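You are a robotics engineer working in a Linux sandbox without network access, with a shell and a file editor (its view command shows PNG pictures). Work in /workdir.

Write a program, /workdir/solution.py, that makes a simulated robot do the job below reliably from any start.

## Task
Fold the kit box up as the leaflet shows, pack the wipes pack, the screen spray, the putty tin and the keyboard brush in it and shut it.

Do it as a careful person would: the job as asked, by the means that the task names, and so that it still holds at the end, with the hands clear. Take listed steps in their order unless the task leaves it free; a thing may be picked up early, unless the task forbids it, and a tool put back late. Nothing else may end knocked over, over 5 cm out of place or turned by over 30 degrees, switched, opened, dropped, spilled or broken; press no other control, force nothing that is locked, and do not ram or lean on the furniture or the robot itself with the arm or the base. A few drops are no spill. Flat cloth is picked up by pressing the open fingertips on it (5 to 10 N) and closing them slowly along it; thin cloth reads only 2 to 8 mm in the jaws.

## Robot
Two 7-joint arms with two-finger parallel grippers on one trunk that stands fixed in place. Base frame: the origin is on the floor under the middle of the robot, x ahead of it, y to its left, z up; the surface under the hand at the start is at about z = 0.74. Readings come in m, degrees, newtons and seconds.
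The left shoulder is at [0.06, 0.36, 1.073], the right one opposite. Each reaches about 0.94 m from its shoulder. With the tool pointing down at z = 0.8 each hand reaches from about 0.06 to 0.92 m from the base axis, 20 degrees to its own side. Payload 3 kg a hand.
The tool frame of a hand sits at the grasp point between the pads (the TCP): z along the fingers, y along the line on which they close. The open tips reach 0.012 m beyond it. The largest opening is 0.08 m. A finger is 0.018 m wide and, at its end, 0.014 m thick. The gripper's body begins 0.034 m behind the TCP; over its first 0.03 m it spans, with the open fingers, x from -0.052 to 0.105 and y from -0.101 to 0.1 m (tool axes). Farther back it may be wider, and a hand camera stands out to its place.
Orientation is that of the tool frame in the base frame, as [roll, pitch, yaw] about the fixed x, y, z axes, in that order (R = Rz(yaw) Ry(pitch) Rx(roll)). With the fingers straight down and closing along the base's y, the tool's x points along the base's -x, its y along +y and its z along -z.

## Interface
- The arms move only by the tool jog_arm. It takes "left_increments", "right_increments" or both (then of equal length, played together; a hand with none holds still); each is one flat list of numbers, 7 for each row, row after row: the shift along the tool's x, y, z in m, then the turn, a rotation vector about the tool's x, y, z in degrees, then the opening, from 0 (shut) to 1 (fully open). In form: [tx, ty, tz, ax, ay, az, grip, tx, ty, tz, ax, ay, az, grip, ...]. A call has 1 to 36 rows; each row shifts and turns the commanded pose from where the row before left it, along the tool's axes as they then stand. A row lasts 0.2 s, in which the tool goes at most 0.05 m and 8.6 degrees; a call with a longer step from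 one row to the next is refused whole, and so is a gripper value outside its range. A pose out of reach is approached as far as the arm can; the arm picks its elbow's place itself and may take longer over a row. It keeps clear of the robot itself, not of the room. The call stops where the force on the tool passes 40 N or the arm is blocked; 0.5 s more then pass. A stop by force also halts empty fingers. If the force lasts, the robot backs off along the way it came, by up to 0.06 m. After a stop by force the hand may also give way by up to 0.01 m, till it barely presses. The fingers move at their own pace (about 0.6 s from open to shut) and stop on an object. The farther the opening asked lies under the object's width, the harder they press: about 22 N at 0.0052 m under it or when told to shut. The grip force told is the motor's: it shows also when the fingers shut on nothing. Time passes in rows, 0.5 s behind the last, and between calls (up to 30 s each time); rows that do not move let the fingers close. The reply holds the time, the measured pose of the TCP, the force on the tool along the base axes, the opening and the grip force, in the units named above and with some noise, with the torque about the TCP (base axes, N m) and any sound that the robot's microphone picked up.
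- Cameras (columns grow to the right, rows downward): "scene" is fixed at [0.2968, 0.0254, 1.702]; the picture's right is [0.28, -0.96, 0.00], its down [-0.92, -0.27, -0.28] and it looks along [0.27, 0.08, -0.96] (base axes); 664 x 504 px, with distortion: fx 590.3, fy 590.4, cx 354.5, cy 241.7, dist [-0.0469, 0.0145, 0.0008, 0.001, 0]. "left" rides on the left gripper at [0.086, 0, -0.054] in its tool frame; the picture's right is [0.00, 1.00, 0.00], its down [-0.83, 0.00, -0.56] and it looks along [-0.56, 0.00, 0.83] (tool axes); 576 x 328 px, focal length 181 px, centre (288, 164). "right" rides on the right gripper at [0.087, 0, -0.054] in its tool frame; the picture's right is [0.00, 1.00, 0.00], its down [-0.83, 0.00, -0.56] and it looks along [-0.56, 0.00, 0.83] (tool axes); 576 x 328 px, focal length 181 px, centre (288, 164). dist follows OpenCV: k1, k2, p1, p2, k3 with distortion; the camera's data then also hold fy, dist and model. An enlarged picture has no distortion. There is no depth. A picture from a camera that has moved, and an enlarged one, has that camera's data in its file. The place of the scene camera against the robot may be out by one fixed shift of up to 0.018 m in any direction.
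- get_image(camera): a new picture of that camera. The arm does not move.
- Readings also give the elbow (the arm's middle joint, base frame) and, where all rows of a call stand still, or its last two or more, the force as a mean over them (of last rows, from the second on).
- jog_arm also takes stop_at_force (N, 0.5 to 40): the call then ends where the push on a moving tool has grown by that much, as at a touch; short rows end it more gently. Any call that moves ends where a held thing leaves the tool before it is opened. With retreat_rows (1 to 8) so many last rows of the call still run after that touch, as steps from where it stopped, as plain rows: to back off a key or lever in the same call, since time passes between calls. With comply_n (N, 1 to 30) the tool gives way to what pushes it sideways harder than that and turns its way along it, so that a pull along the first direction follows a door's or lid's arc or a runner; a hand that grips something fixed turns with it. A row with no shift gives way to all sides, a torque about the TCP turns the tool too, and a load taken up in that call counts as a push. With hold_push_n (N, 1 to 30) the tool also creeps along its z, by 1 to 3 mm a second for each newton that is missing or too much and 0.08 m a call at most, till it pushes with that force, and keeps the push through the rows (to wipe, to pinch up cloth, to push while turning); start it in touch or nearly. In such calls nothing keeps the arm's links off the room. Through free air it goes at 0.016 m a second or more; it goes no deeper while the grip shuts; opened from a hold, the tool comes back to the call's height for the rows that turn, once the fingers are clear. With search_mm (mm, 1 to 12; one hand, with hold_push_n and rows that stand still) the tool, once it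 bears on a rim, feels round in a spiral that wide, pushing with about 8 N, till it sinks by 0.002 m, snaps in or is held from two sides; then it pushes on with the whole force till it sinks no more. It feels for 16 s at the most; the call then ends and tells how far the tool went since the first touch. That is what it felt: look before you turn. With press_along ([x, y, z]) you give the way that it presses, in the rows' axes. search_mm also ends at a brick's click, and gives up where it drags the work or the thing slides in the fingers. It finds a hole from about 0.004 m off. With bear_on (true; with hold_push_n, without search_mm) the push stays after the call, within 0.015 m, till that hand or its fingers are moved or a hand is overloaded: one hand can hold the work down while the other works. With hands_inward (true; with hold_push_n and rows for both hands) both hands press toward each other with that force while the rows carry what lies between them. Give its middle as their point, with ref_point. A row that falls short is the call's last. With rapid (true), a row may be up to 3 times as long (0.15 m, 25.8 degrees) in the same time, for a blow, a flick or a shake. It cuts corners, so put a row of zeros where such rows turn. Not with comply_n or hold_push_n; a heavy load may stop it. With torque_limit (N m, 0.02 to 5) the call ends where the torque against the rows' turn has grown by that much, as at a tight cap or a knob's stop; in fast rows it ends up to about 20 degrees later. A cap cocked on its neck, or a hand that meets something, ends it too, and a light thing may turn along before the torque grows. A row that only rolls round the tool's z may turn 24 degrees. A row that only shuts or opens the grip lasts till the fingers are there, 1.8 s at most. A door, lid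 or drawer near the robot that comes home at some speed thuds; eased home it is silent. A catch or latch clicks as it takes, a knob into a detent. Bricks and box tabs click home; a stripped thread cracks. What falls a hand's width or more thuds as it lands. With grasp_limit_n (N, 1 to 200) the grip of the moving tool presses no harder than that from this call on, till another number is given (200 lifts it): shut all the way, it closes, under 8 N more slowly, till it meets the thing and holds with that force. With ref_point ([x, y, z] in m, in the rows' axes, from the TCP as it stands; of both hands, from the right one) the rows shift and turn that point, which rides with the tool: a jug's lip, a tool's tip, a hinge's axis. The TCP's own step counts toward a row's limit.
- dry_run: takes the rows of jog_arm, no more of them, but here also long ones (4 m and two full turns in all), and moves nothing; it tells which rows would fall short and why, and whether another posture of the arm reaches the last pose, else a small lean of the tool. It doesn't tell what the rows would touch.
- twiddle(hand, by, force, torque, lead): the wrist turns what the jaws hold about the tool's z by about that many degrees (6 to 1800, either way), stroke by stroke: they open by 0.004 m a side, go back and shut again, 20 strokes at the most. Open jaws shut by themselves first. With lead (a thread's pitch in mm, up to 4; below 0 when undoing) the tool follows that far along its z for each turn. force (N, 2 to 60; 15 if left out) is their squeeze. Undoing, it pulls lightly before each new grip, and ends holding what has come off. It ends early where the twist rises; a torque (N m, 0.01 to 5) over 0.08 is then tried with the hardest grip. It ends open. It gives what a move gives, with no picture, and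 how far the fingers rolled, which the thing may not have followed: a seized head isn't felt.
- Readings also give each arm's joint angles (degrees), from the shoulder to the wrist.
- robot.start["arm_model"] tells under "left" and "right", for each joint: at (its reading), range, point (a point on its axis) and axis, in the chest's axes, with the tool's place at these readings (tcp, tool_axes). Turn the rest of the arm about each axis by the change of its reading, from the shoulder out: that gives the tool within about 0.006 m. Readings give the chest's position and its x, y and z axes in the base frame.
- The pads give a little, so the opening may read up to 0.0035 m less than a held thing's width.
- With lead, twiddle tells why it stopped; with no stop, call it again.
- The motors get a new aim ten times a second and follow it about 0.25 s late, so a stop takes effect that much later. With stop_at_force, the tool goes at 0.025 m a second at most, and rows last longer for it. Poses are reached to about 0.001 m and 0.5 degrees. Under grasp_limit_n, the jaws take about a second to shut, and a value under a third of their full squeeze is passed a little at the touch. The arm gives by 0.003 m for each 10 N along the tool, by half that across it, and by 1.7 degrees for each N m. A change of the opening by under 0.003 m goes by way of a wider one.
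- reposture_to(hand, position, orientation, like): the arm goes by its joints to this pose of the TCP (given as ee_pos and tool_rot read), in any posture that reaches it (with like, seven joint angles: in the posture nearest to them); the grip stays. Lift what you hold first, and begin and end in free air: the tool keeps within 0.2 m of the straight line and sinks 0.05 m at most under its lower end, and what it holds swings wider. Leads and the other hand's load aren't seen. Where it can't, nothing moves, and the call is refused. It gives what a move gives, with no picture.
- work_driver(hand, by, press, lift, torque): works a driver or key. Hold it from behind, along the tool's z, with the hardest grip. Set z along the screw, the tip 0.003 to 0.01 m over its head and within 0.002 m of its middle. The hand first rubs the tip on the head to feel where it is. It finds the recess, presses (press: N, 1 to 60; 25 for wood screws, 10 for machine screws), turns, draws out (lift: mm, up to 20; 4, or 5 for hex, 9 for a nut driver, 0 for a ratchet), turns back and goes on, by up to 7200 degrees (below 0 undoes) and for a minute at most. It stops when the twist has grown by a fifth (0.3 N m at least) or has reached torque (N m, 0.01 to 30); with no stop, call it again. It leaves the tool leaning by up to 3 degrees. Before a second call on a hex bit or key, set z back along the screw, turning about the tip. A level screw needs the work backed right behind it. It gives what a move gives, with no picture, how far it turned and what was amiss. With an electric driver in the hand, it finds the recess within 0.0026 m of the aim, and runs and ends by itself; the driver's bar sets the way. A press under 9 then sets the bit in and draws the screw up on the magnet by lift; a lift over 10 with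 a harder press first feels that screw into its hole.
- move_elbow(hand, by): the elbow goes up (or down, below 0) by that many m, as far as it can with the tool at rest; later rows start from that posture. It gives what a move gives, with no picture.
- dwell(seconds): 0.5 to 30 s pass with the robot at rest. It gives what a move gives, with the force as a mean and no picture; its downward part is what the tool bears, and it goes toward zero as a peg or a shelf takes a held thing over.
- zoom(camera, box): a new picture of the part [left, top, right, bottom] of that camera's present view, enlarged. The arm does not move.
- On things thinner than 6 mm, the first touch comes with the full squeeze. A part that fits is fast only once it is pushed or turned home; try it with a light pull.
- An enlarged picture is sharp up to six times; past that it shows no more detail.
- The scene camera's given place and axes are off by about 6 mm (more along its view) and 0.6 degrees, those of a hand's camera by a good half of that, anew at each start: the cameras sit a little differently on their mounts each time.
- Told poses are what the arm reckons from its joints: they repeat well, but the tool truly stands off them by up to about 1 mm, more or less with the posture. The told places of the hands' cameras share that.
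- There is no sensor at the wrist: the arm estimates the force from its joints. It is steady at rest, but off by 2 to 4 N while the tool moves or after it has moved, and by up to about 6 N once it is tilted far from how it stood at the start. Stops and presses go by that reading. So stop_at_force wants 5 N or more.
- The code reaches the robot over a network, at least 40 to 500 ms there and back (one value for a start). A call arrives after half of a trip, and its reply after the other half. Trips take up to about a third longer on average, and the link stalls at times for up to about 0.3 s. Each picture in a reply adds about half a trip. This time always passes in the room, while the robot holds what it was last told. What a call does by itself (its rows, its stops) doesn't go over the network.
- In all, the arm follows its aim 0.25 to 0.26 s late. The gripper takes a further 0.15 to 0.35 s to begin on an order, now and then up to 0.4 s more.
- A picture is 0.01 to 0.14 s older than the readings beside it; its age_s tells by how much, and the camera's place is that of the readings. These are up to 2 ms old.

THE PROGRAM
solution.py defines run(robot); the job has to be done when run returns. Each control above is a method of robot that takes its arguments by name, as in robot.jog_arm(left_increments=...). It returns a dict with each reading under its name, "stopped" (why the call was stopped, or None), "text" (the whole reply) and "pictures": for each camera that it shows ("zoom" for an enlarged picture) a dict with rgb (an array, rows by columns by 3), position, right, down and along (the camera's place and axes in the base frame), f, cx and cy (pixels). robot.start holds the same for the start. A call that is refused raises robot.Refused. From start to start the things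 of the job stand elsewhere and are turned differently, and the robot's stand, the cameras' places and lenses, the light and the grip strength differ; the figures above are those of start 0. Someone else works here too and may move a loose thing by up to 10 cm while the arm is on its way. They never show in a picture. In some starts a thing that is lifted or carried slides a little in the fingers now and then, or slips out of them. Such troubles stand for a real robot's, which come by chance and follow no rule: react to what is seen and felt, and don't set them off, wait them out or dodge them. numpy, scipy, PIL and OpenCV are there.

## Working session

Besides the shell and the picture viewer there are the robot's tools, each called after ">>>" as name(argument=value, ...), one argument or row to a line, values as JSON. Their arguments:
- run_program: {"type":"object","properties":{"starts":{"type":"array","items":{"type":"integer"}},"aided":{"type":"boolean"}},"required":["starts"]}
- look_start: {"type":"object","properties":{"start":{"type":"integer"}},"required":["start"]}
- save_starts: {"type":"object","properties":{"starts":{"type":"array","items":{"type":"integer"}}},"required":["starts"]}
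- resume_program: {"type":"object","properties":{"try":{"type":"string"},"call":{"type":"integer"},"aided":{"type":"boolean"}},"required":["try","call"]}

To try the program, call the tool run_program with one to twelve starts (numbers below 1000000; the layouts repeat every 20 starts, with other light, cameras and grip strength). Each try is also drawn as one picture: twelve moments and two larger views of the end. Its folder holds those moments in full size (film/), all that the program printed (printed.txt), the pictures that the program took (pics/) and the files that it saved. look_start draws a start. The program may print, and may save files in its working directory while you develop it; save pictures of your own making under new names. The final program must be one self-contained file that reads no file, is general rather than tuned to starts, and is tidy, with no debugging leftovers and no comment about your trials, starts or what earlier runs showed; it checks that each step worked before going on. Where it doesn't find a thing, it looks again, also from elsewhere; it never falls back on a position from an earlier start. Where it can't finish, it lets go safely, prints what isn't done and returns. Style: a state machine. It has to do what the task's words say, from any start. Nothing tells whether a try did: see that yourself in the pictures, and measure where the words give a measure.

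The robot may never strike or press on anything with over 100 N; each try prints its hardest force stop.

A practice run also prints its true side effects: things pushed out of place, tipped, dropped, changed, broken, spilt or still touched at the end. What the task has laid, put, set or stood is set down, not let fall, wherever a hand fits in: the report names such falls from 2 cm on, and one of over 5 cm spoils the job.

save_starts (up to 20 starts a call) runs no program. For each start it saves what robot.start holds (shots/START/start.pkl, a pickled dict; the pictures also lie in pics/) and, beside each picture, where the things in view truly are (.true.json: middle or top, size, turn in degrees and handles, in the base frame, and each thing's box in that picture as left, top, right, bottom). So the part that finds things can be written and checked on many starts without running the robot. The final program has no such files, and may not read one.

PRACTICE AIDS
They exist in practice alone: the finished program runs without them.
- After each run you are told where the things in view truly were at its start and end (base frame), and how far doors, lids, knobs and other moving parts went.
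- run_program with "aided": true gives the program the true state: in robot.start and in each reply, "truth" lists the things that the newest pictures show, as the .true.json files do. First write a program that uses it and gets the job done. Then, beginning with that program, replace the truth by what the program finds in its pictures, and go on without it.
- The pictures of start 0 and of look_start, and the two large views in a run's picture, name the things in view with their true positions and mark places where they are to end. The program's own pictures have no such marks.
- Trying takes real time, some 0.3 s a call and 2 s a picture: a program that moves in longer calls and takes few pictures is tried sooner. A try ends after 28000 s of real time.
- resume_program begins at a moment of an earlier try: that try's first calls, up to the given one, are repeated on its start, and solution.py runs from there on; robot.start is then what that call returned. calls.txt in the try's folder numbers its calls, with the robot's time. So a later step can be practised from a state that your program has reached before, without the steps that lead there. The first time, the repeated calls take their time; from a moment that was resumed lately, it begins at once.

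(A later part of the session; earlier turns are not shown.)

```bash
cd /workdir && cat mk.sh && cat src/a_base.py src/b_vision.py
```

```text
#!/bin/bash
# mk.sh 'practice arguments' [extra file]
cd /workdir; cat src/*.py dev/rec.py $2 > solution.py; printf "\n\ndef run(robot):\n    practice(robot, $1)\n" >> solution.py; python3 -m py_compile solution.py && date
"""Folds the kit box, packs the wipes, spray, putty and brush into it and shuts it.

Lengths are in mm and angles in degrees. In the box frame the origin lies on the table under the
middle of the base, y runs toward the lid, x away from the robot and z up.
"""
import contextlib
import math
import re
from collections import namedtuple

import cv2
import numpy as np
from scipy.optimize import least_squares
from scipy.spatial.transform import Rotation

HANDS = ('left', 'right')
TABLE = 740.0
X, Y, Z = np.eye(3)


class Trouble(Exception):
    """A step did not turn out as it should."""


# ---------------------------------------------------------------------------------- geometry

def vec(*values):
    return np.array(values, float)


def unit(v):
    return np.asarray(v, float) / np.linalg.norm(v)


def cs(angle):
    return math.cos(math.radians(angle)), math.sin(math.radians(angle))


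def wrap(angle, period=360.0):
    return (angle + period / 2) % period - period / 2


def rot(axis, angle):
    x, y, z = unit(axis)
    c, s = cs(angle)
    cross = np.array([[0, -z, y], [z, 0, -x], [-y, x, 0]])
    return np.eye(3) + s * cross + (1 - c) * cross @ cross


def from_rotvec(v):
    return Rotation.from_rotvec(v, degrees=True).as_matrix()


def to_rotvec(R):
    return Rotation.from_matrix(R).as_rotvec(degrees=True)


def upright(heading):
    """Tool axes with the fingers straight down and the camera toward the heading."""
    return rot(Z, heading) @ np.diag([1.0, -1.0, -1.0])


# ------------------------------------------------------------------------------- the blank

CARD = 3.0
SIDE_X, SIDE_LEN, EAR_Y = 78.8, 49.5, 80.7
FRONT_Y, FRONT_LEN, ROLL_LEN = -84.0, 49.2, 102.0
BACK_Y, BACK_LEN, LID_LEN = 84.0, 49.0, 158.0
WING_X, WING_LEN = 74.5, 40.0
FLAP_Y, FLAP_LEN = 291.0, 40.0
SIDES = {1: 'far', -1: 'near'}

Panel = namedtuple('Panel', 'parent crease outward outline')


def blank_panels():
    """The panels of the flat blank, parents first."""
    def panel(parent, crease, outward, outline):
        return Panel(parent, vec(*crease, CARD / 2), vec(*outward, 0), np.array(outline, float))

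    def both_halves(half):
        return half + [(-x, y) for x, y in reversed(half)]

    panels = {
        'base': panel(None, (0, 0), (0, 1), both_halves([(SIDE_X, FRONT_Y), (SIDE_X, BACK_Y)])),
        'front': panel('base', (0, FRONT_Y), (0, -1), both_halves([(80, FRONT_Y), (80, -133.2)])),
        'rim': panel('front', (0, -133.2), (0, -1), both_halves([(77, -133.2), (77, -139.9)])),
        'inner': panel('rim', (0, -139.9), (0, -1), both_halves([(76.5, -139.9), (73, -187)])),
        'back': panel('base', (0, BACK_Y), (0, 1), both_halves([(78, BACK_Y), (78, 133)])),
        'lid': panel('back', (0, 133), (0, 1), both_halves([(WING_X, 133), (WING_X, FLAP_Y)])),
        'flap': panel('lid', (0, FLAP_Y), (0, 1), both_halves([(69.5, FLAP_Y), (58, 331)])),
    }
    for s, side in SIDES.items():
        def half(points):
            return [(s * x, y) for x, y in points]

        wall = f'{side} wall'
        panels[wall] = panel('base', (s * SIDE_X, 0), (s, 0), half(
            [(SIDE_X, -EAR_Y), (128.3, -EAR_Y), (128.3, EAR_Y), (SIDE_X, EAR_Y)]))
        panels[f'{side} front ear'] = panel(wall, (0, -EAR_Y), (0, -1), half(
            [(81.5, -EAR_Y), (126.4, -EAR_Y), (126.4, -120), (116.5, -140), (81.5, -140)]))
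        panels[f'{side} back ear'] = panel(wall, (0, EAR_Y), (0, 1), half(
            [(81.5, EAR_Y), (126.2, EAR_Y), (126.2, 116.5), (116, 136.5), (81.5, 136.5)]))
        panels[f'{side} wing'] = panel('lid', (s * WING_X, 0), (s, 0), half(
            [(WING_X, 139.3), (90.5, 147.5), (100, 158), (108, 171), (114.7, 186), (114.7, 269.5), (WING_X, 284.5)]))
        panels[f'{side} tab'] = panel('inner', (0, -187), (0, -1), half(
            [(26, -187), (60, -187), (58, -190), (28, -190)]))
    return panels


PANELS = blank_panels()


class Box:
    """Where the box is believed to be and how far each crease is folded."""

    def __init__(self, x, y, yaw, hand=1, folds=None):
        self.x, self.y, self.yaw, self.hand = x, y, yaw, hand
        self.folds = dict(folds or dict.fromkeys(PANELS, 0.0))
        self.origin = vec(x, y, TABLE)
        self.axes = rot(Z, yaw) @ np.diag([1.0, hand, 1.0])

    def value(self, name):
        return self.folds[name] if name in PANELS else getattr(self, name)

    def changed(self, values):
        place = [values.get(name, getattr(self, name)) for name in ('x', 'y', 'yaw')]
        return Box(*place, self.hand, {name: values.get(name, a) for name, a in self.folds.items()})

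    def world(self, point):
        return self.origin + np.asarray(point, float) @ self.axes.T

    def local(self, point):
        return (np.asarray(point, float) - self.origin) @ self.axes

    def placements(self):
        """For each panel the turn and shift that take it from the flat blank into the room."""
        placed = {'base': (self.axes, self.origin)}
        for name, panel in PANELS.items():
            if panel.parent:
                R, p = placed[panel.parent]
                fold = rot((panel.outward[1], -panel.outward[0], 0), self.folds[name])
                placed[name] = (R @ fold, p + R @ (panel.crease - fold @ panel.crease))
        return placed

    def solids(self, names=PANELS):
        """The corners of each panel in the room."""
        placed = self.placements()
        return [SLABS[name] @ placed[name][0].T + placed[name][1] for name in names]


def prism(outline, height):
    return np.array([(x, y, z) for z in (0, height) for x, y in outline], float)


def rim_samples(outline, spacing=5.0):
    """Points along an outline, each with the direction of its edge."""
    points, directions = [], []
    for a, b in zip(outline, np.roll(outline, -1, axis=0)):
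        count = int(np.linalg.norm(b - a) / spacing)
        for i in range(count):
            points.append(vec(*(a + (b - a) * (i + 0.5) / count), 0))
            directions.append(vec(*unit(b - a), 0))
    return np.array(points), np.array(directions)


SLABS = {name: prism(panel.outline, CARD) for name, panel in PANELS.items()}
RIMS = {name: rim_samples(panel.outline) for name, panel in PANELS.items()}


# ------------------------------------------------------------------------------------ vision

def sample(image, uv):
    uv = uv.astype(np.float32)
    return cv2.remap(image, uv[..., 0], uv[..., 1], cv2.INTER_LINEAR)


class Camera:
    """What is known of one camera beyond its data sheet: its mounting error and its white."""

    def __init__(self, shift_sigma, turn_sigma):
        self.sigma = vec(shift_sigma, shift_sigma, 2 * shift_sigma, *[turn_sigma] * 3)
        self.mount = np.zeros(6)
        self.white = None


class View:
    """A picture with its camera's place."""

    def __init__(self, picture, camera, robot_parts=()):
        self.camera = camera
        self.told = (np.array(picture['position']) * 1000,
                     np.column_stack([picture[axis] for axis in ('right', 'down', 'along')]))
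        self.focal = vec(picture['f'], picture.get('fy') or picture['f'])
        self.centre = vec(picture['cx'], picture['cy']) - 0.5
        self.dist = picture.get('dist')
        self.raw = cv2.GaussianBlur(picture['rgb'].astype(np.float32), (0, 0), 0.7)
        self.shape = self.raw.shape[:2]
        self.free = self.mask_robot(robot_parts)
        if camera.white is None:
            camera.white = self.guess_white()
        self.balance()

    def guess_white(self):
        """The colour of the table: that of the bright pixels which are least tinged."""
        pixels = self.raw[::3, ::3].reshape(-1, 3) + 1
        pixels = pixels[pixels.min(1) > np.percentile(pixels.min(1), 85)]
        tinge = pixels[:, 0] / pixels[:, 2]
        white = np.median(pixels[tinge <= np.percentile(tinge, 60)], axis=0)
        return white / white[1]

    def balance(self):
        """Derives the measures of how much each pixel looks like card."""
        self.rgb = self.raw / self.camera.white.astype(np.float32)
        r, g, b = np.moveaxis(self.rgb + 4, 2, 0)
        self.brown, self.green = r - g, g
        red, yellow = np.log(r / g), np.log(g / b)
        card = np.minimum((red - 0.085) / 0.03, (yellow - 0.11) / 0.05)
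        card = np.minimum(card, np.minimum((0.42 - red) / 0.05, (0.8 - yellow) / 0.1))
        self.card = np.clip(card, -1, 1) * self.free * np.clip((g - 15) / 15, 0, 1)

    def place(self, mount=None):
        mount = self.camera.mount if mount is None else mount
        p, R = self.told
        return p + R @ mount[:3], R @ from_rotvec(mount[3:])

    def project(self, points, place=None):
        p, R = place or self.place()
        local = (points - p) @ R
        xy = local[..., :2] / np.maximum(local[..., 2:], 10)
        if self.dist is not None:
            k1, k2, p1, p2, k3 = self.dist
            xy = np.clip(xy, -1.5, 1.5)
            x, y = xy[..., 0], xy[..., 1]
            r2 = x * x + y * y
            radial = 1 + r2 * (k1 + r2 * (k2 + r2 * k3))
            xy = np.stack([x * radial + 2 * p1 * x * y + p2 * (r2 + 2 * x * x),
                           y * radial + p1 * (r2 + 2 * y * y) + 2 * p2 * x * y], -1)
        return xy * self.focal + self.centre

    def ground(self, uv, height):
        """The point at this height over the table that a pixel shows, and the pixels per mm there."""
        p, R = self.place()
        ray = ((uv - self.centre) / self.focal) @ R[:, :2].T + R[:, 2]
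        depth = (TABLE + height - p[2]) / np.minimum(ray[..., 2], -0.05)
        return p + depth[..., None] * ray, self.focal[0] / np.maximum(depth, 10)

    def leave_out_wood(self, table):
        """Masks the bench to the right of the table, whose wood has the colour of card."""
        points, _ = self.ground(np.dstack(np.indices(self.shape)[::-1]), 0)
        kept = (points[..., 1] > table.right - 4) | (points[..., 0] < table.near - 20)
        self.free, self.card = self.free * kept, self.card * kept

    def silhouette(self, solids):
        """Mask of the pixels that these convex solids cover."""
        mask, place = np.zeros(self.shape, np.uint8), self.place()
        for corners in solids:
            if ((corners - place[0]) @ place[1][:, 2]).max() > 15:
                uv = np.clip(self.project(corners, place), -4000, 4000)
                cv2.fillConvexPoly(mask, cv2.convexHull((uv * 8).astype(np.int32)), 1, shift=3)
        return mask

    def mask_robot(self, parts):
        """1 where the robot does not hide the room."""
        p, R = self.place()
        cube = np.array([(x, y, z) for x in (-1, 1) for y in (-1, 1) for z in (-0.4, 0.4)]) @ R.T
        solids = []
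        for a, b, radius in parts:
            centres = np.linspace(a, b, 6)
            centres = centres[(centres - p) @ R[:, 2] > radius + 10]
            if len(centres):
                solids.append((centres[[0, -1], None] + cube * radius).reshape(-1, 3))
        return 1 - self.silhouette(solids).astype(np.float32)

    def overlap(self, box):
        """How well the box's outline covers the card in the picture."""
        return float((self.card * self.silhouette(box.solids())).sum())

    def edge_matches(self, box, reach):
        """Pairs points on the box's outline with the card's edge, within reach mm of them."""
        place, placed, outline = self.place(), box.placements(), self.silhouette(box.solids())
        steps, matches = np.linspace(-1, 1, 25), {}
        for name, (points, directions) in RIMS.items():
            R, p = placed[name]
            room = points @ R.T + p
            bottom, top = self.project(room, place), self.project(room + CARD * R[:, 2], place)
            normal = (self.project(room + directions @ R.T, place) - bottom)[:, ::-1] * (1, -1)
            normal /= np.linalg.norm(normal, axis=1, keepdims=True) + 1e-9
            middle = self.project(SLABS[name].mean(0) @ R.T + p, place)
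            normal *= np.sign((((bottom + top) / 2 - middle) * normal).sum(1))[:, None]
            upper = ((top - bottom) * normal).sum(1) > 0
            uv = np.where(upper[:, None], top, bottom)
            depth = (room - place[0]) @ place[1][:, 2]
            scale = self.focal[0] / np.maximum(depth, 30)
            span = np.maximum(reach * scale, 3.0)
            line = uv[:, None] + normal[:, None] * (span[:, None] * steps)[..., None]
            covered = sample(outline, line)
            usable = ((depth > 30) & (covered[:, -4:].max(1) == 0) & (covered[:, :4].min(1) == 1)
                      & (sample(self.free, line).min(1) > 0.99))
            brown, card, green = (sample(image, line) for image in (self.brown, self.card, self.green))
            lit = green[:, :3].mean(1, keepdims=True)
            dark = green[:, -3:].max(1) < 0.55 * lit[:, 0]
            brown = np.where(dark[:, None], np.minimum(green, lit), brown)
            drop = brown[:, :-4] - brown[:, 4:]
            peak = drop.argmax(1)
            weight = np.maximum(drop - 0.5 * drop.max(1, keepdims=True), 0)
            weight *= abs(np.arange(drop.shape[1]) - peak[:, None]) <= 6
            offset = (weight * steps[2:-2]).sum(1) / (weight.sum(1) + 1e-9) * span
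            found = usable & (card[:, :3].mean(1) > 0.3) & (dark | (card[:, -3:].mean(1) < 0.1))
            if usable.any():
                matches[name] = Match((points + np.outer(upper, CARD * Z))[found], normal[found],
                                      ((uv * normal).sum(1) + offset)[found], scale[found], usable.sum())
        return matches

    def from_above(self, image, xs, ys, height=0.0):
        """An image of this view laid flat on a level plane; rows run along x, columns along y."""
        grid = np.stack([*np.meshgrid(xs, ys, indexing='ij'), np.full((len(xs), len(ys)), TABLE + height)], -1)
        p, R = self.place()
        ahead = (grid - p) @ R[:, 2] > 20
        return sample(image, np.where(ahead[..., None], self.project(grid), -10))


Match = namedtuple('Match', 'points normals targets scales sought')
Fit = namedtuple('Fit', 'box share count')


def fit_box(views, box, spreads, reaches=(8, 4, 2.5), cameras=()):
    """Fits the values named in spreads (each with its prior spread), and these cameras' mounts."""
    names = list(spreads)
    prior = vec(*[box.value(n) for n in names], *[0] * (6 * len(cameras)))
    sigma = np.concatenate([list(spreads.values())] + [camera.sigma for camera in cameras])
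    state = np.concatenate([prior[:len(names)]] + [camera.mount for camera in cameras])

    def misses(values):
        placed = box.changed(dict(zip(names, values))).placements()
        mounts = dict(zip(cameras, values[len(names):].reshape(-1, 6)))
        result = []
        for view, matches in zip(views, found):
            room = np.concatenate([m.points @ placed[n][0].T + placed[n][1] for n, m in matches.items()])
            normals, targets, scales = (np.concatenate([m[i] for m in matches.values()]) for i in (1, 2, 3))
            uv = view.project(room, view.place(mounts.get(view.camera)))
            result.append(((uv * normals).sum(1) - targets) / np.minimum(scales, 1.5))
        return np.concatenate(result)

    for reach in reaches:
        found = [view.edge_matches(box, reach) for view in views]
        views, found = [v for v, m in zip(views, found) if m], [m for m in found if m]
        if not views or len(misses(state)) < 20:
            return Fit(box, 0.0, 0)

        def residuals(values):
            miss = misses(values)
            return np.r_[miss / (1 + (miss / (reach / 4)) ** 2) ** 0.35, (values - prior) / sigma]

        state = least_squares(residuals, state, x_scale=sigma, max_nfev=12).x
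        box = box.changed(dict(zip(names, state)))
        for camera, mount in zip(cameras, state[len(names):].reshape(-1, 6)):
            camera.mount = mount
    count = int((abs(misses(state)) < 1.5).sum())
    return Fit(box, count / sum(m.sought for matches in found for m in matches.values()), count)


def scan_fold(views, box, name, angles):
    """The angle of one crease that best explains the views; among equals, the expected one."""
    angles = np.array(angles, float)
    scores = np.array([sum(view.overlap(box.changed({name: a})) for view in views) for a in angles])
    return float(angles[np.argmax(scores - 0.5 * abs(angles - box.folds[name]))])


def search_box(view, folds, hand=None, cell=4.0):
    """Finds the box anywhere on the table by matching its footprint with the card in view."""
    xs, ys = np.arange(50, 1150, cell), np.arange(-700, 700, cell)
    card = view.from_above(view.card, xs, ys)
    size, best = int(380 / cell), (-np.inf,)
    for yaw in range(-90, 90, 4):
        for sign in (hand,) if hand else (1, -1):
            inside = np.zeros((2 * size + 1,) * 2, np.uint8)
            for corners in Box(0, 0, yaw, sign, folds).solids():
                cv2.fillConvexPoly(inside, cv2.convexHull(np.int32(np.round(corners[:, 1::-1] / cell) + size)), 1)
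            border = cv2.dilate(inside, np.ones((11, 11), np.uint8)) - inside
            score = cv2.filter2D(card, -1, inside - np.float32(2.5) * border, borderType=cv2.BORDER_CONSTANT)
            i, j = np.unravel_index(score.argmax(), score.shape)
            best = max(best, (score[i, j], xs[i], ys[j], yaw, sign))
    return Box(*best[1:], folds)


def climb(views, box):
    """Shifts and turns the box step by step to where its outline covers the most card."""
    def score(candidate):
        return sum(view.overlap(candidate) for view in views)

    best = score(box)
    for size in (24, 12, 6, 3):
        for _ in range(8):
            c, s = cs(box.yaw)
            swing = math.radians(size / 4) * 80 * box.hand
            steps = [(size * c, size * s, 0), (-size * s, size * c, 0), (swing * c, swing * s, size / 4)]
            trials = [box.changed({'x': box.x + k * x, 'y': box.y + k * y, 'yaw': box.yaw + k * yaw})
                      for x, y, yaw in steps for k in (1, -1)]
            scores = [score(trial) for trial in trials]
            if max(scores) <= best:
                break
            best, box = max(scores), trials[int(np.argmax(scores))]
    return box
```

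```bash
cd /workdir && cat src/c_arms.py
```

```text
# -------------------------------------------------------------------------------------- arms

Pose = namedtuple('Pose', 'p R opening', defaults=(None, None, None))
TIP = vec(0, 0, 12)
FINGER_WIDTH, FINGER_THICKNESS, FULL_OPENING = 17.2, 14.3, 80.0
ELBOW_OUT = 50.0
ROWS = 36


class Chain:
    """The kinematics of one arm."""

    def __init__(self, hand, start):
        model = start['arm_model'][hand]
        self.side = 1 if hand == 'left' else -1
        self.chest = (np.array(start['chest axes']).T, np.array(start['chest position']) * 1000)
        self.joints = list(zip(np.array(model['axis']), np.array(model['point']) * 1000, model['at']))
        self.tool = (np.array(model['tcp']) * 1000, np.array(model['tool_axes']).T)
        self.limits = np.array(model['range']).T
        self.shoulder = self.forward(model['at'])[1][0]

    def forward(self, angles):
        """The tool's pose, and a point on and the direction of each joint's axis."""
        R, p = self.chest
        points, axes = [], []
        for (axis, point, reading), angle in zip(self.joints, angles):
            points.append(R @ point + p)
            axes.append(R @ axis)
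            turn = rot(axis, angle - reading)
            R, p = R @ turn, p + R @ (point - turn @ point)
        return Pose(R @ self.tool[0] + p, R @ self.tool[1]), points, axes

    def elbow_circle(self, points):
        """How far the elbow is swung outward from its highest place, and the rise of its circle."""
        line = unit(points[4] - points[0])
        up = unit(Z - line * line[2])
        high, out = (points[3] - points[0]) @ up, (points[3] - points[0]) @ np.cross(up, line) * self.side
        return math.degrees(math.atan2(out, high)), math.hypot(out, high) * up[2]

    def solve(self, pose):
        """Joint angles for a pose with the elbow swung out."""
        def misses(angles):
            tool, points, _ = self.forward(angles)
            return np.r_[tool.p - pose.p, 2 * to_rotvec(pose.R.T @ tool.R),
                         0.2 * (self.elbow_circle(points)[0] - ELBOW_OUT)]

        heading = wrap(math.degrees(math.atan2(-pose.R[1, 0], -pose.R[0, 0])) * self.side + 90) - 90
        low, high = self.limits[0] + 4, self.limits[1] - 4
        low[1] = 8
        guess = np.clip([-40, ELBOW_OUT, 75, 130, -ELBOW_OUT, 50, 5 + ELBOW_OUT + heading], low + 1, high - 1)
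        return least_squares(misses, guess, bounds=(low, high), max_nfev=40).x

    def parts(self, angles, tool, opening):
        """Capsules (two ends and a radius) that enclose the arm and its hand."""
        _, points, axes = self.forward(angles)
        shoulder, elbow, wrist = points[0], points[3], points[4]
        back, across = axes[4] * np.sign(axes[4] @ (elbow - wrist)), -axes[5]
        hand = [((0, 0, -240), (0, 0, -120), 46), ((0, 75, -64), (0, -75, -64), 31),
                ((88, 0, -56), (50, 0, -80), 19), ((-41, 0, -50), (-41, 0, -80), 16)]
        hand += [((0, s * (opening / 2 + 7), 2), (0, s * (opening / 2 + 18), -32), 13) for s in (1, -1)]
        return [(shoulder, elbow, 75), (wrist + 360 * back, wrist + 240 * back, 60),
                (wrist + 200 * back + 75 * across, wrist + 90 * across, 35),
                (wrist - 20 * across, wrist + 80 * across, 50), (wrist, tool.p - 207 * tool.R[:, 2], 48)
                ] + [(tool.p + tool.R @ a, tool.p + tool.R @ b, radius) for a, b, radius in hand]


class Arms:
    """Moves the arms through way points given in the base frame."""

    def __init__(self, robot):
        self.robot = robot
        self.reading = robot.start
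        self.chains = {hand: Chain(hand, robot.start) for hand in HANDS}
        self.aim = {hand: self.pose(hand) for hand in HANDS}
        self.clicks = 0
        self.carrying = False

    def call(self, control, **arguments):
        try:
            reply = getattr(self.robot, control)(**arguments)
        except self.robot.Refused as refusal:
            raise Trouble(f'{control} was refused: {refusal}') from refusal
        if 'left_ee_pos' in reply:
            self.reading = reply
        self.clicks += sum(line.count('click') for line in reply['text'].splitlines() if 'heard' in line)
        return reply

    def pose(self, hand):
        R = Rotation.from_euler('xyz', self.reading[f'{hand}_tool_rot'], degrees=True).as_matrix()
        return Pose(np.array(self.reading[f'{hand}_ee_pos']) * 1000, R, min(self.opening(hand), FULL_OPENING))

    def opening(self, hand):
        return self.reading[f'{hand}_width'] * 1000

    def force(self, hand):
        return np.array(self.reading[f'{hand}_ft_force'])

    def angles(self, hand):
        return self.reading[f'{hand}_joint angles']

    def parts(self):
        return [part for hand in HANDS
                for part in self.chains[hand].parts(self.angles(hand), self.pose(hand), self.opening(hand))]

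    def take_aim(self, hand):
        """Takes the measured pose as the one that further steps start from."""
        self.aim[hand] = self.pose(hand)._replace(opening=self.aim[hand].opening)

    def shifted(self, hand, shift, opening=None):
        return Pose(self.aim[hand].p + shift, None, opening)

    def plan_rows(self, paths, step, turn):
        """Cuts the paths into the same number of short steps for each hand."""
        rows = {hand: [self.aim[hand]] for hand in paths}
        for i in range(max(map(len, paths.values()))):
            legs = {}
            for hand, path in paths.items():
                now = rows[hand][-1]
                goal = Pose(*(old if new is None else new for old, new in zip(now, path[min(i, len(path) - 1)])))
                legs[hand] = (now, goal.p - now.p, to_rotvec(now.R.T @ goal.R), goal.opening)
            count = max(math.ceil(max(np.linalg.norm(shift) / step, np.linalg.norm(spin) / turn, 1) - 1e-6)
                        for _, shift, spin, _ in legs.values())
            for hand, (now, shift, spin, opening) in legs.items():
                rows[hand] += [Pose(now.p + shift * k / count, now.R @ from_rotvec(spin * k / count), opening)
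                               for k in range(1, count + 1)]
        return rows

    def move(self, paths, step=40.0, turn=8.0, rest=0, **options):
        """Plays the hands' paths together; a row goes at most step mm and turn degrees."""
        rows = {hand: poses + poses[-1:] * rest for hand, poses in self.plan_rows(paths, step, turn).items()}
        while len(next(iter(rows.values()))) > 1:
            increments = {
                f'{hand}_increments': [
                    float(value) for a, b in zip(poses, poses[1:ROWS + 1])
                    for value in (*(a.R.T @ (b.p - a.p) / 1000), *to_rotvec(a.R.T @ b.R), b.opening / FULL_OPENING)]
                for hand, poses in rows.items()}
            reply = self.call('jog_arm', **increments, **options)
            self.aim.update({hand: poses[:ROWS + 1][-1] for hand, poses in rows.items()})
            if not reply['stopped'] and 'out of reach' not in reply['text']:
                rows = {hand: poses[ROWS:] for hand, poses in rows.items()}
                continue
            for hand in paths:
                self.take_aim(hand)
            if 'left the tool' not in (reply['stopped'] or '') or self.carrying:
                raise Trouble(f"a move ended early: {reply['stopped'] or 'out of reach'}")
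            row = int(re.search(r'stopped in row (\d+)', reply['text']).group(1))
            rows = self.plan_rows({hand: poses[row:] for hand, poses in rows.items()}, step, turn)

    def lower(self, hand, pose, force=7):
        """Goes down to a pose, or until the hand meets something; tells how far over the pose it ended."""
        try:
            self.move({hand: [pose]}, step=4, stop_at_force=force)
        except Trouble:
            self.take_aim(hand)
        return self.aim[hand].p[2] - pose.p[2]

    def grip(self, hand, opening):
        self.move({hand: [Pose(opening=opening)]}, rest=1)

    def swing(self, hand, pose):
        """Goes by the joints to a pose in free air, arriving with the elbow swung out."""
        angles = self.chains[hand].solve(pose)
        reply = self.call('reposture_to', hand=hand, position=(pose.p / 1000).tolist(), like=angles.tolist(),
                          orientation=Rotation.from_matrix(pose.R).as_euler('xyz', degrees=True).tolist())
        self.take_aim(hand)
        if reply['stopped']:
            raise Trouble(f"a swing ended early: {reply['stopped']}")

    def spread(self, *hands):
        """Swings the elbows of free hands out again, which keeps the two wrists apart."""
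        for hand in hands or HANDS:
            chain, pose = self.chains[hand], self.aim[hand]
            swivel, rise = chain.elbow_circle(chain.forward(self.angles(hand))[1])
            if 4 < swivel < 0.8 * ELBOW_OUT:
                self.call('move_elbow', hand=hand, by=rise * (cs(ELBOW_OUT)[0] - cs(swivel)[0]) / 1000)
            elif swivel <= 4:
                high = pose._replace(p=vec(*pose.p[:2], max(pose.p[2], TABLE + 200)))
                with contextlib.suppress(Trouble):
                    self.move({hand: [high]})
                outward = (pose.p - chain.shoulder) * (1, 1, 0)
                self.swing(hand, high._replace(p=high.p + unit(outward) * max(0, 380 - np.linalg.norm(outward))))
                self.move({hand: [pose._replace(p=vec(*self.aim[hand].p[:2], pose.p[2] + 60)), pose]})

    def press(self, hand, force, travel=8.0, direction=-Z, give=0.3):
        """Goes on in a direction until the hand bears with this force; tells whether it met something."""
        idle, first = self.force(hand), self.aim[hand].p
        for _ in range(12):
            borne = (idle - self.force(hand)) @ direction
            if abs(borne - force) < max(1.5, 0.12 * force):
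                return True
            if borne < 2 and (self.aim[hand].p - first) @ direction > travel:
                return False
            advance = min(6.0, give * (force - borne) + (1.0 if borne < 2 else 0))
            self.move({hand: [self.shifted(hand, advance * direction)]}, step=2, rest=1)
        return (idle - self.force(hand)) @ direction > force / 2
```

```bash
cd /workdir && cat src/d_things.py
```

```text
# --------------------------------------------------------------------- the table and the things

Table = namedtuple('Table', 'near right left')
Kind = namedtuple('Kind', 'hue hue_range saturation size body trim slot')
Spot = namedtuple('Spot', 'p R')
Sighting = namedtuple('Sighting', 'spot miss scale')
Grasp = namedtuple('Grasp', 'hand pose shift')
Needs = namedtuple('Needs', 'yaw supported zones front_reach lid_reach')
GRIP_HEIGHT = 7.0
COMPASS = np.array([cs(a) for a in range(0, 360, 10)])
UP_AND_DOWN = COMPASS[abs(COMPASS[:, 0]) < 0.2]


def rounded(length, width, height, radius, bevel=0.0, x=0.0, y=0.0):
    """The corners of a block with rounded upright edges and bevelled level ones, standing on (x, y)."""
    return np.array([(x + (radius - inset) * c + np.sign(c) * (length / 2 - radius),
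                      y + (radius - inset) * s + np.sign(s) * (width / 2 - radius), z)
                     for z, inset in ((0, bevel), (bevel, 0), (height - bevel, 0), (height, bevel))
                     for c, s in map(cs, np.arange(11.25, 360, 22.5))])


# In packing order. Each has its length along x; body is its coloured part and trim the rest.
THINGS = {
    'keyboard brush': Kind(5, 11, 0.45, (60, 32, 18), rounded(60, 18, 18, 3, 2, y=-7),
                           rounded(54, 12, 14, 1, y=10), (38, -29)),
    'putty tin': Kind(47, 7, 0.62, (44, 44, 21), rounded(44, 44, 21, 22, 1), None, (45, 30)),
    'screen spray': Kind(212, 10, 0.4, (83, 30, 20), rounded(62, 30, 20, 7, 4, x=-10.5),
                         rounded(19, 16, 17, 1, x=32), (-27, 37)),
    'wipes pack': Kind(115, 28, 0.3, (70, 46, 20), rounded(70, 46, 20, 4, 3), None, (-33, -22)),
}


def find_table(views, box, cell=4.0):
    """The rectangle round the box that holds the most white and the least else."""
    xs, ys = np.arange(120, box.x + 130, cell), np.arange(box.y - 600, box.y + 600, cell)
    white = 0
    for view in views:
        high, low = view.rgb.max(2), view.rgb.min(2)
        plain = (low > 0.8 * high) & (low > 0.35 * np.percentile(low, 95))
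        seen = view.free * (1 - cv2.dilate(view.silhouette(box.solids()), np.ones((5, 5), np.uint8)))
        white = white + view.from_above(np.float32(np.where(plain, 1, -1) * seen), xs, ys)
    sums = (np.clip(white, -1, 1) - 0.05)[::-1].cumsum(0)[::-1].cumsum(1)
    half = len(ys) // 2
    i = (sums[:, half:].max(1) - sums[:, :half].min(1)).argmax()
    right, left = sums[i, :half].argmin(), half + sums[i, half:].argmax()
    return Table(xs[i] - cell / 2, ys[right] + cell / 2, ys[left] + cell / 2)


def patch(view, kind, height, wanted):
    """The hull of the largest patch of a thing's colour at a wanted place, and that place."""
    hue, saturation, value = np.moveaxis(cv2.cvtColor(view.rgb, cv2.COLOR_RGB2HSV), 2, 0)
    tinged = (abs(wrap(hue - kind.hue)) < kind.hue_range) & (saturation > 0.6 * kind.saturation) & (value > 20)
    count, labels, _, centres = cv2.connectedComponentsWithStats(cv2.dilate(np.uint8(tinged), np.ones((5, 5), np.uint8)))
    sizes = np.bincount(labels[tinged & (saturation > kind.saturation)], minlength=count)
    for label in np.argsort(-sizes)[:6]:
        point, scale = view.ground(centres[label], height)
        if sizes[label] > max(15, 80 * scale ** 2) and wanted(point):
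            return cv2.convexHull(np.int32(np.argwhere(tinged & (labels == label))[:, ::-1]))[:, 0], point
    return None, None


def fit_thing(view, kind, hull, guess, sigma, compass=COMPASS):
    """Shifts and turns a thing, each way about as far as sigma allows, till its outline is the hull."""
    reach, place = (hull @ compass.T).max(0) + 0.5, view.place()
    scale = view.focal[0] / max((guess.p - place[0]) @ place[1][:, 2], 30)

    def spot(change):
        return Spot(guess.p + guess.R @ (sigma * change)[:3], guess.R @ from_rotvec((sigma * change)[3:]))

    def misses(change):
        p, R = spot(change)
        return ((view.project(p + kind.body @ R.T, place) @ compass.T).max(0) - reach) / scale

    change = least_squares(lambda c: np.r_[misses(c), c], np.zeros(6), loss='soft_l1', max_nfev=30).x
    return Sighting(spot(change), float(np.sqrt(np.mean(misses(change) ** 2))), scale)


def with_trim(view, kind, sighting):
    """Of the two ways round that a thing's body can lie, the one in which its trim shows."""
    spot, margin = sighting.spot, np.ones((int(3 * sighting.scale) // 2 * 2 + 3,) * 2, np.uint8)
    other = Spot(spot.p + spot.R @ (kind.body.mean(0) * (2, 2, 0)), spot.R @ rot(Z, 180))
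    edges = np.hypot(*np.gradient(np.log(view.rgb.sum(2) + 30)))

    def region(place, corners):
        return cv2.dilate(view.silhouette([place.p + corners @ place.R.T]), margin)

    def busy(place):
        shown = region(place, kind.trim) > region(spot, kind.body)
        return edges[shown].sum() / (shown.sum() + 10)

    return sighting._replace(spot=max((spot, other), key=busy))


def sight(view, name, wanted, floor=0.0):
    """Where a thing lies flat, floor mm over the table, if the view shows it at a wanted place."""
    kind = THINGS[name]
    hull, point = patch(view, kind, floor + kind.size[2] / 2, wanted)
    if hull is None:
        return None
    guesses = [Spot(point - R @ kind.body.mean(0), R) for R in (rot(Z, a) for a in (0, 60, 120))]
    best = min((fit_thing(view, kind, hull, guess, vec(30, 30, 0, 0, 0, 60)) for guess in guesses), key=lambda s: s.miss)
    return best if kind.trim is None else with_trim(view, kind, best)


def bulk(name, spot):
    """The corners of a whole thing where it lies."""
    length, width, height = THINGS[name].size
    return spot.p + rounded(length, width, height, width / 2 if length == width else 3) @ spot.R.T


class Relief:
    """How high the solids on the table reach, seen from above, and what comes close to them."""

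    CELL, MARGINS = 2.0, (0, 2, 4, 6, 9)

    def __init__(self, solids):
        heights = np.zeros((600, 800), np.float32)
        for corners in solids:
            for share in np.linspace(0, 1, 6):
                top = np.interp(share, (0, 1), (corners[:, 2].min(), corners[:, 2].max()))
                self.draw(heights, corners, top, top - np.ptp(corners[:, 2]) / 5)
        discs = (cv2.getStructuringElement(cv2.MORPH_ELLIPSE, (2 * r + 1,) * 2) for r in self.MARGINS)
        self.widened = [cv2.dilate(heights, disc) for disc in discs]

    def cells(self, points):
        return np.int32(np.round(points[..., 1::-1] / self.CELL)) + (400, 0)

    def draw(self, heights, corners, top, level):
        """Raises to top the cells under that part of a solid which lies over a level."""
        high, low = corners[corners[:, 2] >= level], corners[corners[:, 2] < level]
        shares = (high[:, None, 2] - level) / (high[:, None, 2] - low[:, 2])
        cuts = (high[:, None] + shares[..., None] * (low - high[:, None])).reshape(-1, 3)
        mask = np.zeros(heights.shape, np.uint8)
        cv2.fillConvexPoly(mask, cv2.convexHull(self.cells(np.r_[high, cuts])), 1)
        np.maximum(heights, mask * np.float32(top - TABLE), out=heights)

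    def crowding(self, points):
        """0 for points that are well clear; the closer they come, the more."""
        column, row = np.clip(self.cells(points), 0, (799, 599)).T
        return sum(weight * np.clip((heights[row, column] + TABLE - points[:, 2]).max() / 4, 0, 1)
                   for weight, heights in zip((60, 20, 8, 3, 1), self.widened))


def underside(opening):
    """Points on the fingers and on the lower faces of the hand, in tool axes."""
    fingers = [(x, s * (opening / 2 + out), z) for x in (-9, 0, 9) for s in (1, -1)
               for out, z in ((0, 12), (7, 12), (FINGER_THICKNESS, 12), (FINGER_THICKNESS + 4, 0))]
    body = [(x, y, -34) for x in (-28, 28) for y in range(-100, 101, 20)]
    camera = [(x, y, -38) for x in (50, 75, 105) for y in (-20, 0, 20)] + [(-57, y, -43) for y in (-15, 15)]
    return np.array(fingers, float), np.array(body + camera, float)


def choose_grasp(name, spot, hands, relief):
    """The grasp of a thing that keeps best clear of its neighbours and of the leaflet behind them.

    The open jaws may stand off the thing's middle; they then come to it while they close.
    """
    length, width, _ = THINGS[name].size
    heading = math.degrees(math.atan2(spot.R[1, 0], spot.R[0, 0]))
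    options = []
    for rank, hand in enumerate(hands):
        side = 1 if hand == 'left' else -1
        for turn in range(-120, 50, 15) if length == width else [wrap(side * heading + 42, 180) - 42]:
            R = upright(180 + side * turn)
            for opening in (width + 7, width + 14, min(width + 28, 78), 78):
                fingers, body = underside(opening)
                room = (opening - width) / 2 - 3.5
                for shift in (0, -room, room):
                    p = spot.p + (GRIP_HEIGHT + 12) * Z + shift * R[:, 1]
                    beyond = (p + body @ R.T)[:, 0].max() - spot.p[0]
                    cost = (2 * relief.crowding(p + fingers @ R.T) + relief.crowding(p + body @ R.T) / 2
                            + max(0, beyond - 80) / 2 + 6 / (room - abs(shift) + 1) + abs(shift) / 20
                            + 8 * rank + abs(turn + 15) / 50)
                    options.append((cost, Grasp(hand, Pose(p, R, opening), -shift * R[:, 1])))
    return min(options, key=lambda option: option[0])[1]


def choose_place(box, needs, table, solids, farthest, shoulders):
    """The place on the table that best meets a step's needs, or None if the box may as well stay.

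    The supported points of the box must lie on the table and its zones (far, front and back limit)
    clear of the solids and the bench. Each reach is a point with its least and most distance from a
    shoulder. Without a wanted yaw, the box is not turned and not brought nearer.
    """
    wanted = box.yaw if needs.yaw is None else needs.yaw * box.hand

    def over(amount):
        return np.maximum(amount, 0)

    def cost(x, y, yaw):
        c, s = np.cos(np.radians(yaw)), np.sin(np.radians(yaw))

        def room(u, v):
            return x + c * u - s * v * box.hand, y + s * u + c * v * box.hand

        total = 0.02 * np.hypot(x - box.x, y - box.y) + 0.2 * (yaw - wanted) ** 2 + 3 * over(x - farthest)
        for px, py in (room(*point) for point in needs.supported):
            total += 3 * over(np.maximum.reduce([table.near - px, table.right - py, py - table.left]) + 6)
        for _, py in (room(0, end) for zone in needs.zones for end in zone[1:]):
            total += 3 * over(table.right - 25 - py)
        for shoulder, reaches in zip(shoulders, (needs.front_reach, needs.lid_reach)):
            for point, least, most in reaches:
                px, py = room(*point)
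                distance = np.hypot(px - shoulder[0], py - shoulder[1])
                total += 0.04 * (over(least - distance) ** 2 + over(distance - most) ** 2)
        for corners in solids:
            gap = np.inf
            for px, py in corners[16:32:2, :2]:
                u, v = c * (px - x) + s * (py - y), (c * (py - y) - s * (px - x)) * box.hand
                for far, front, back in needs.zones:
                    gap = np.minimum(gap, np.maximum.reduce([u - far, front - v, v - back]))
            total += 3 * over(8 - gap) + 0.1 * over(50 - gap)
        return total

    if needs.yaw is None:
        x, y, _ = box.world([(u, v, 0) for u in (0, 20, 30, 40, 50, 60) for v in range(-200, 201, 5)]).T
        grid = x, y, np.full(len(x), wanted)
    else:
        grid = np.meshgrid(np.arange(table.near + 60, 620, 6), np.arange(table.right, table.left, 8),
                           wanted + np.arange(-14.0, 15, 2))
    costs = cost(*grid)
    if cost(box.x, box.y, box.yaw) < costs.min() + 10:
        return None
    return box.changed({name: values.flat[costs.argmin()] for name, values in zip(('x', 'y', 'yaw'), grid)})
```

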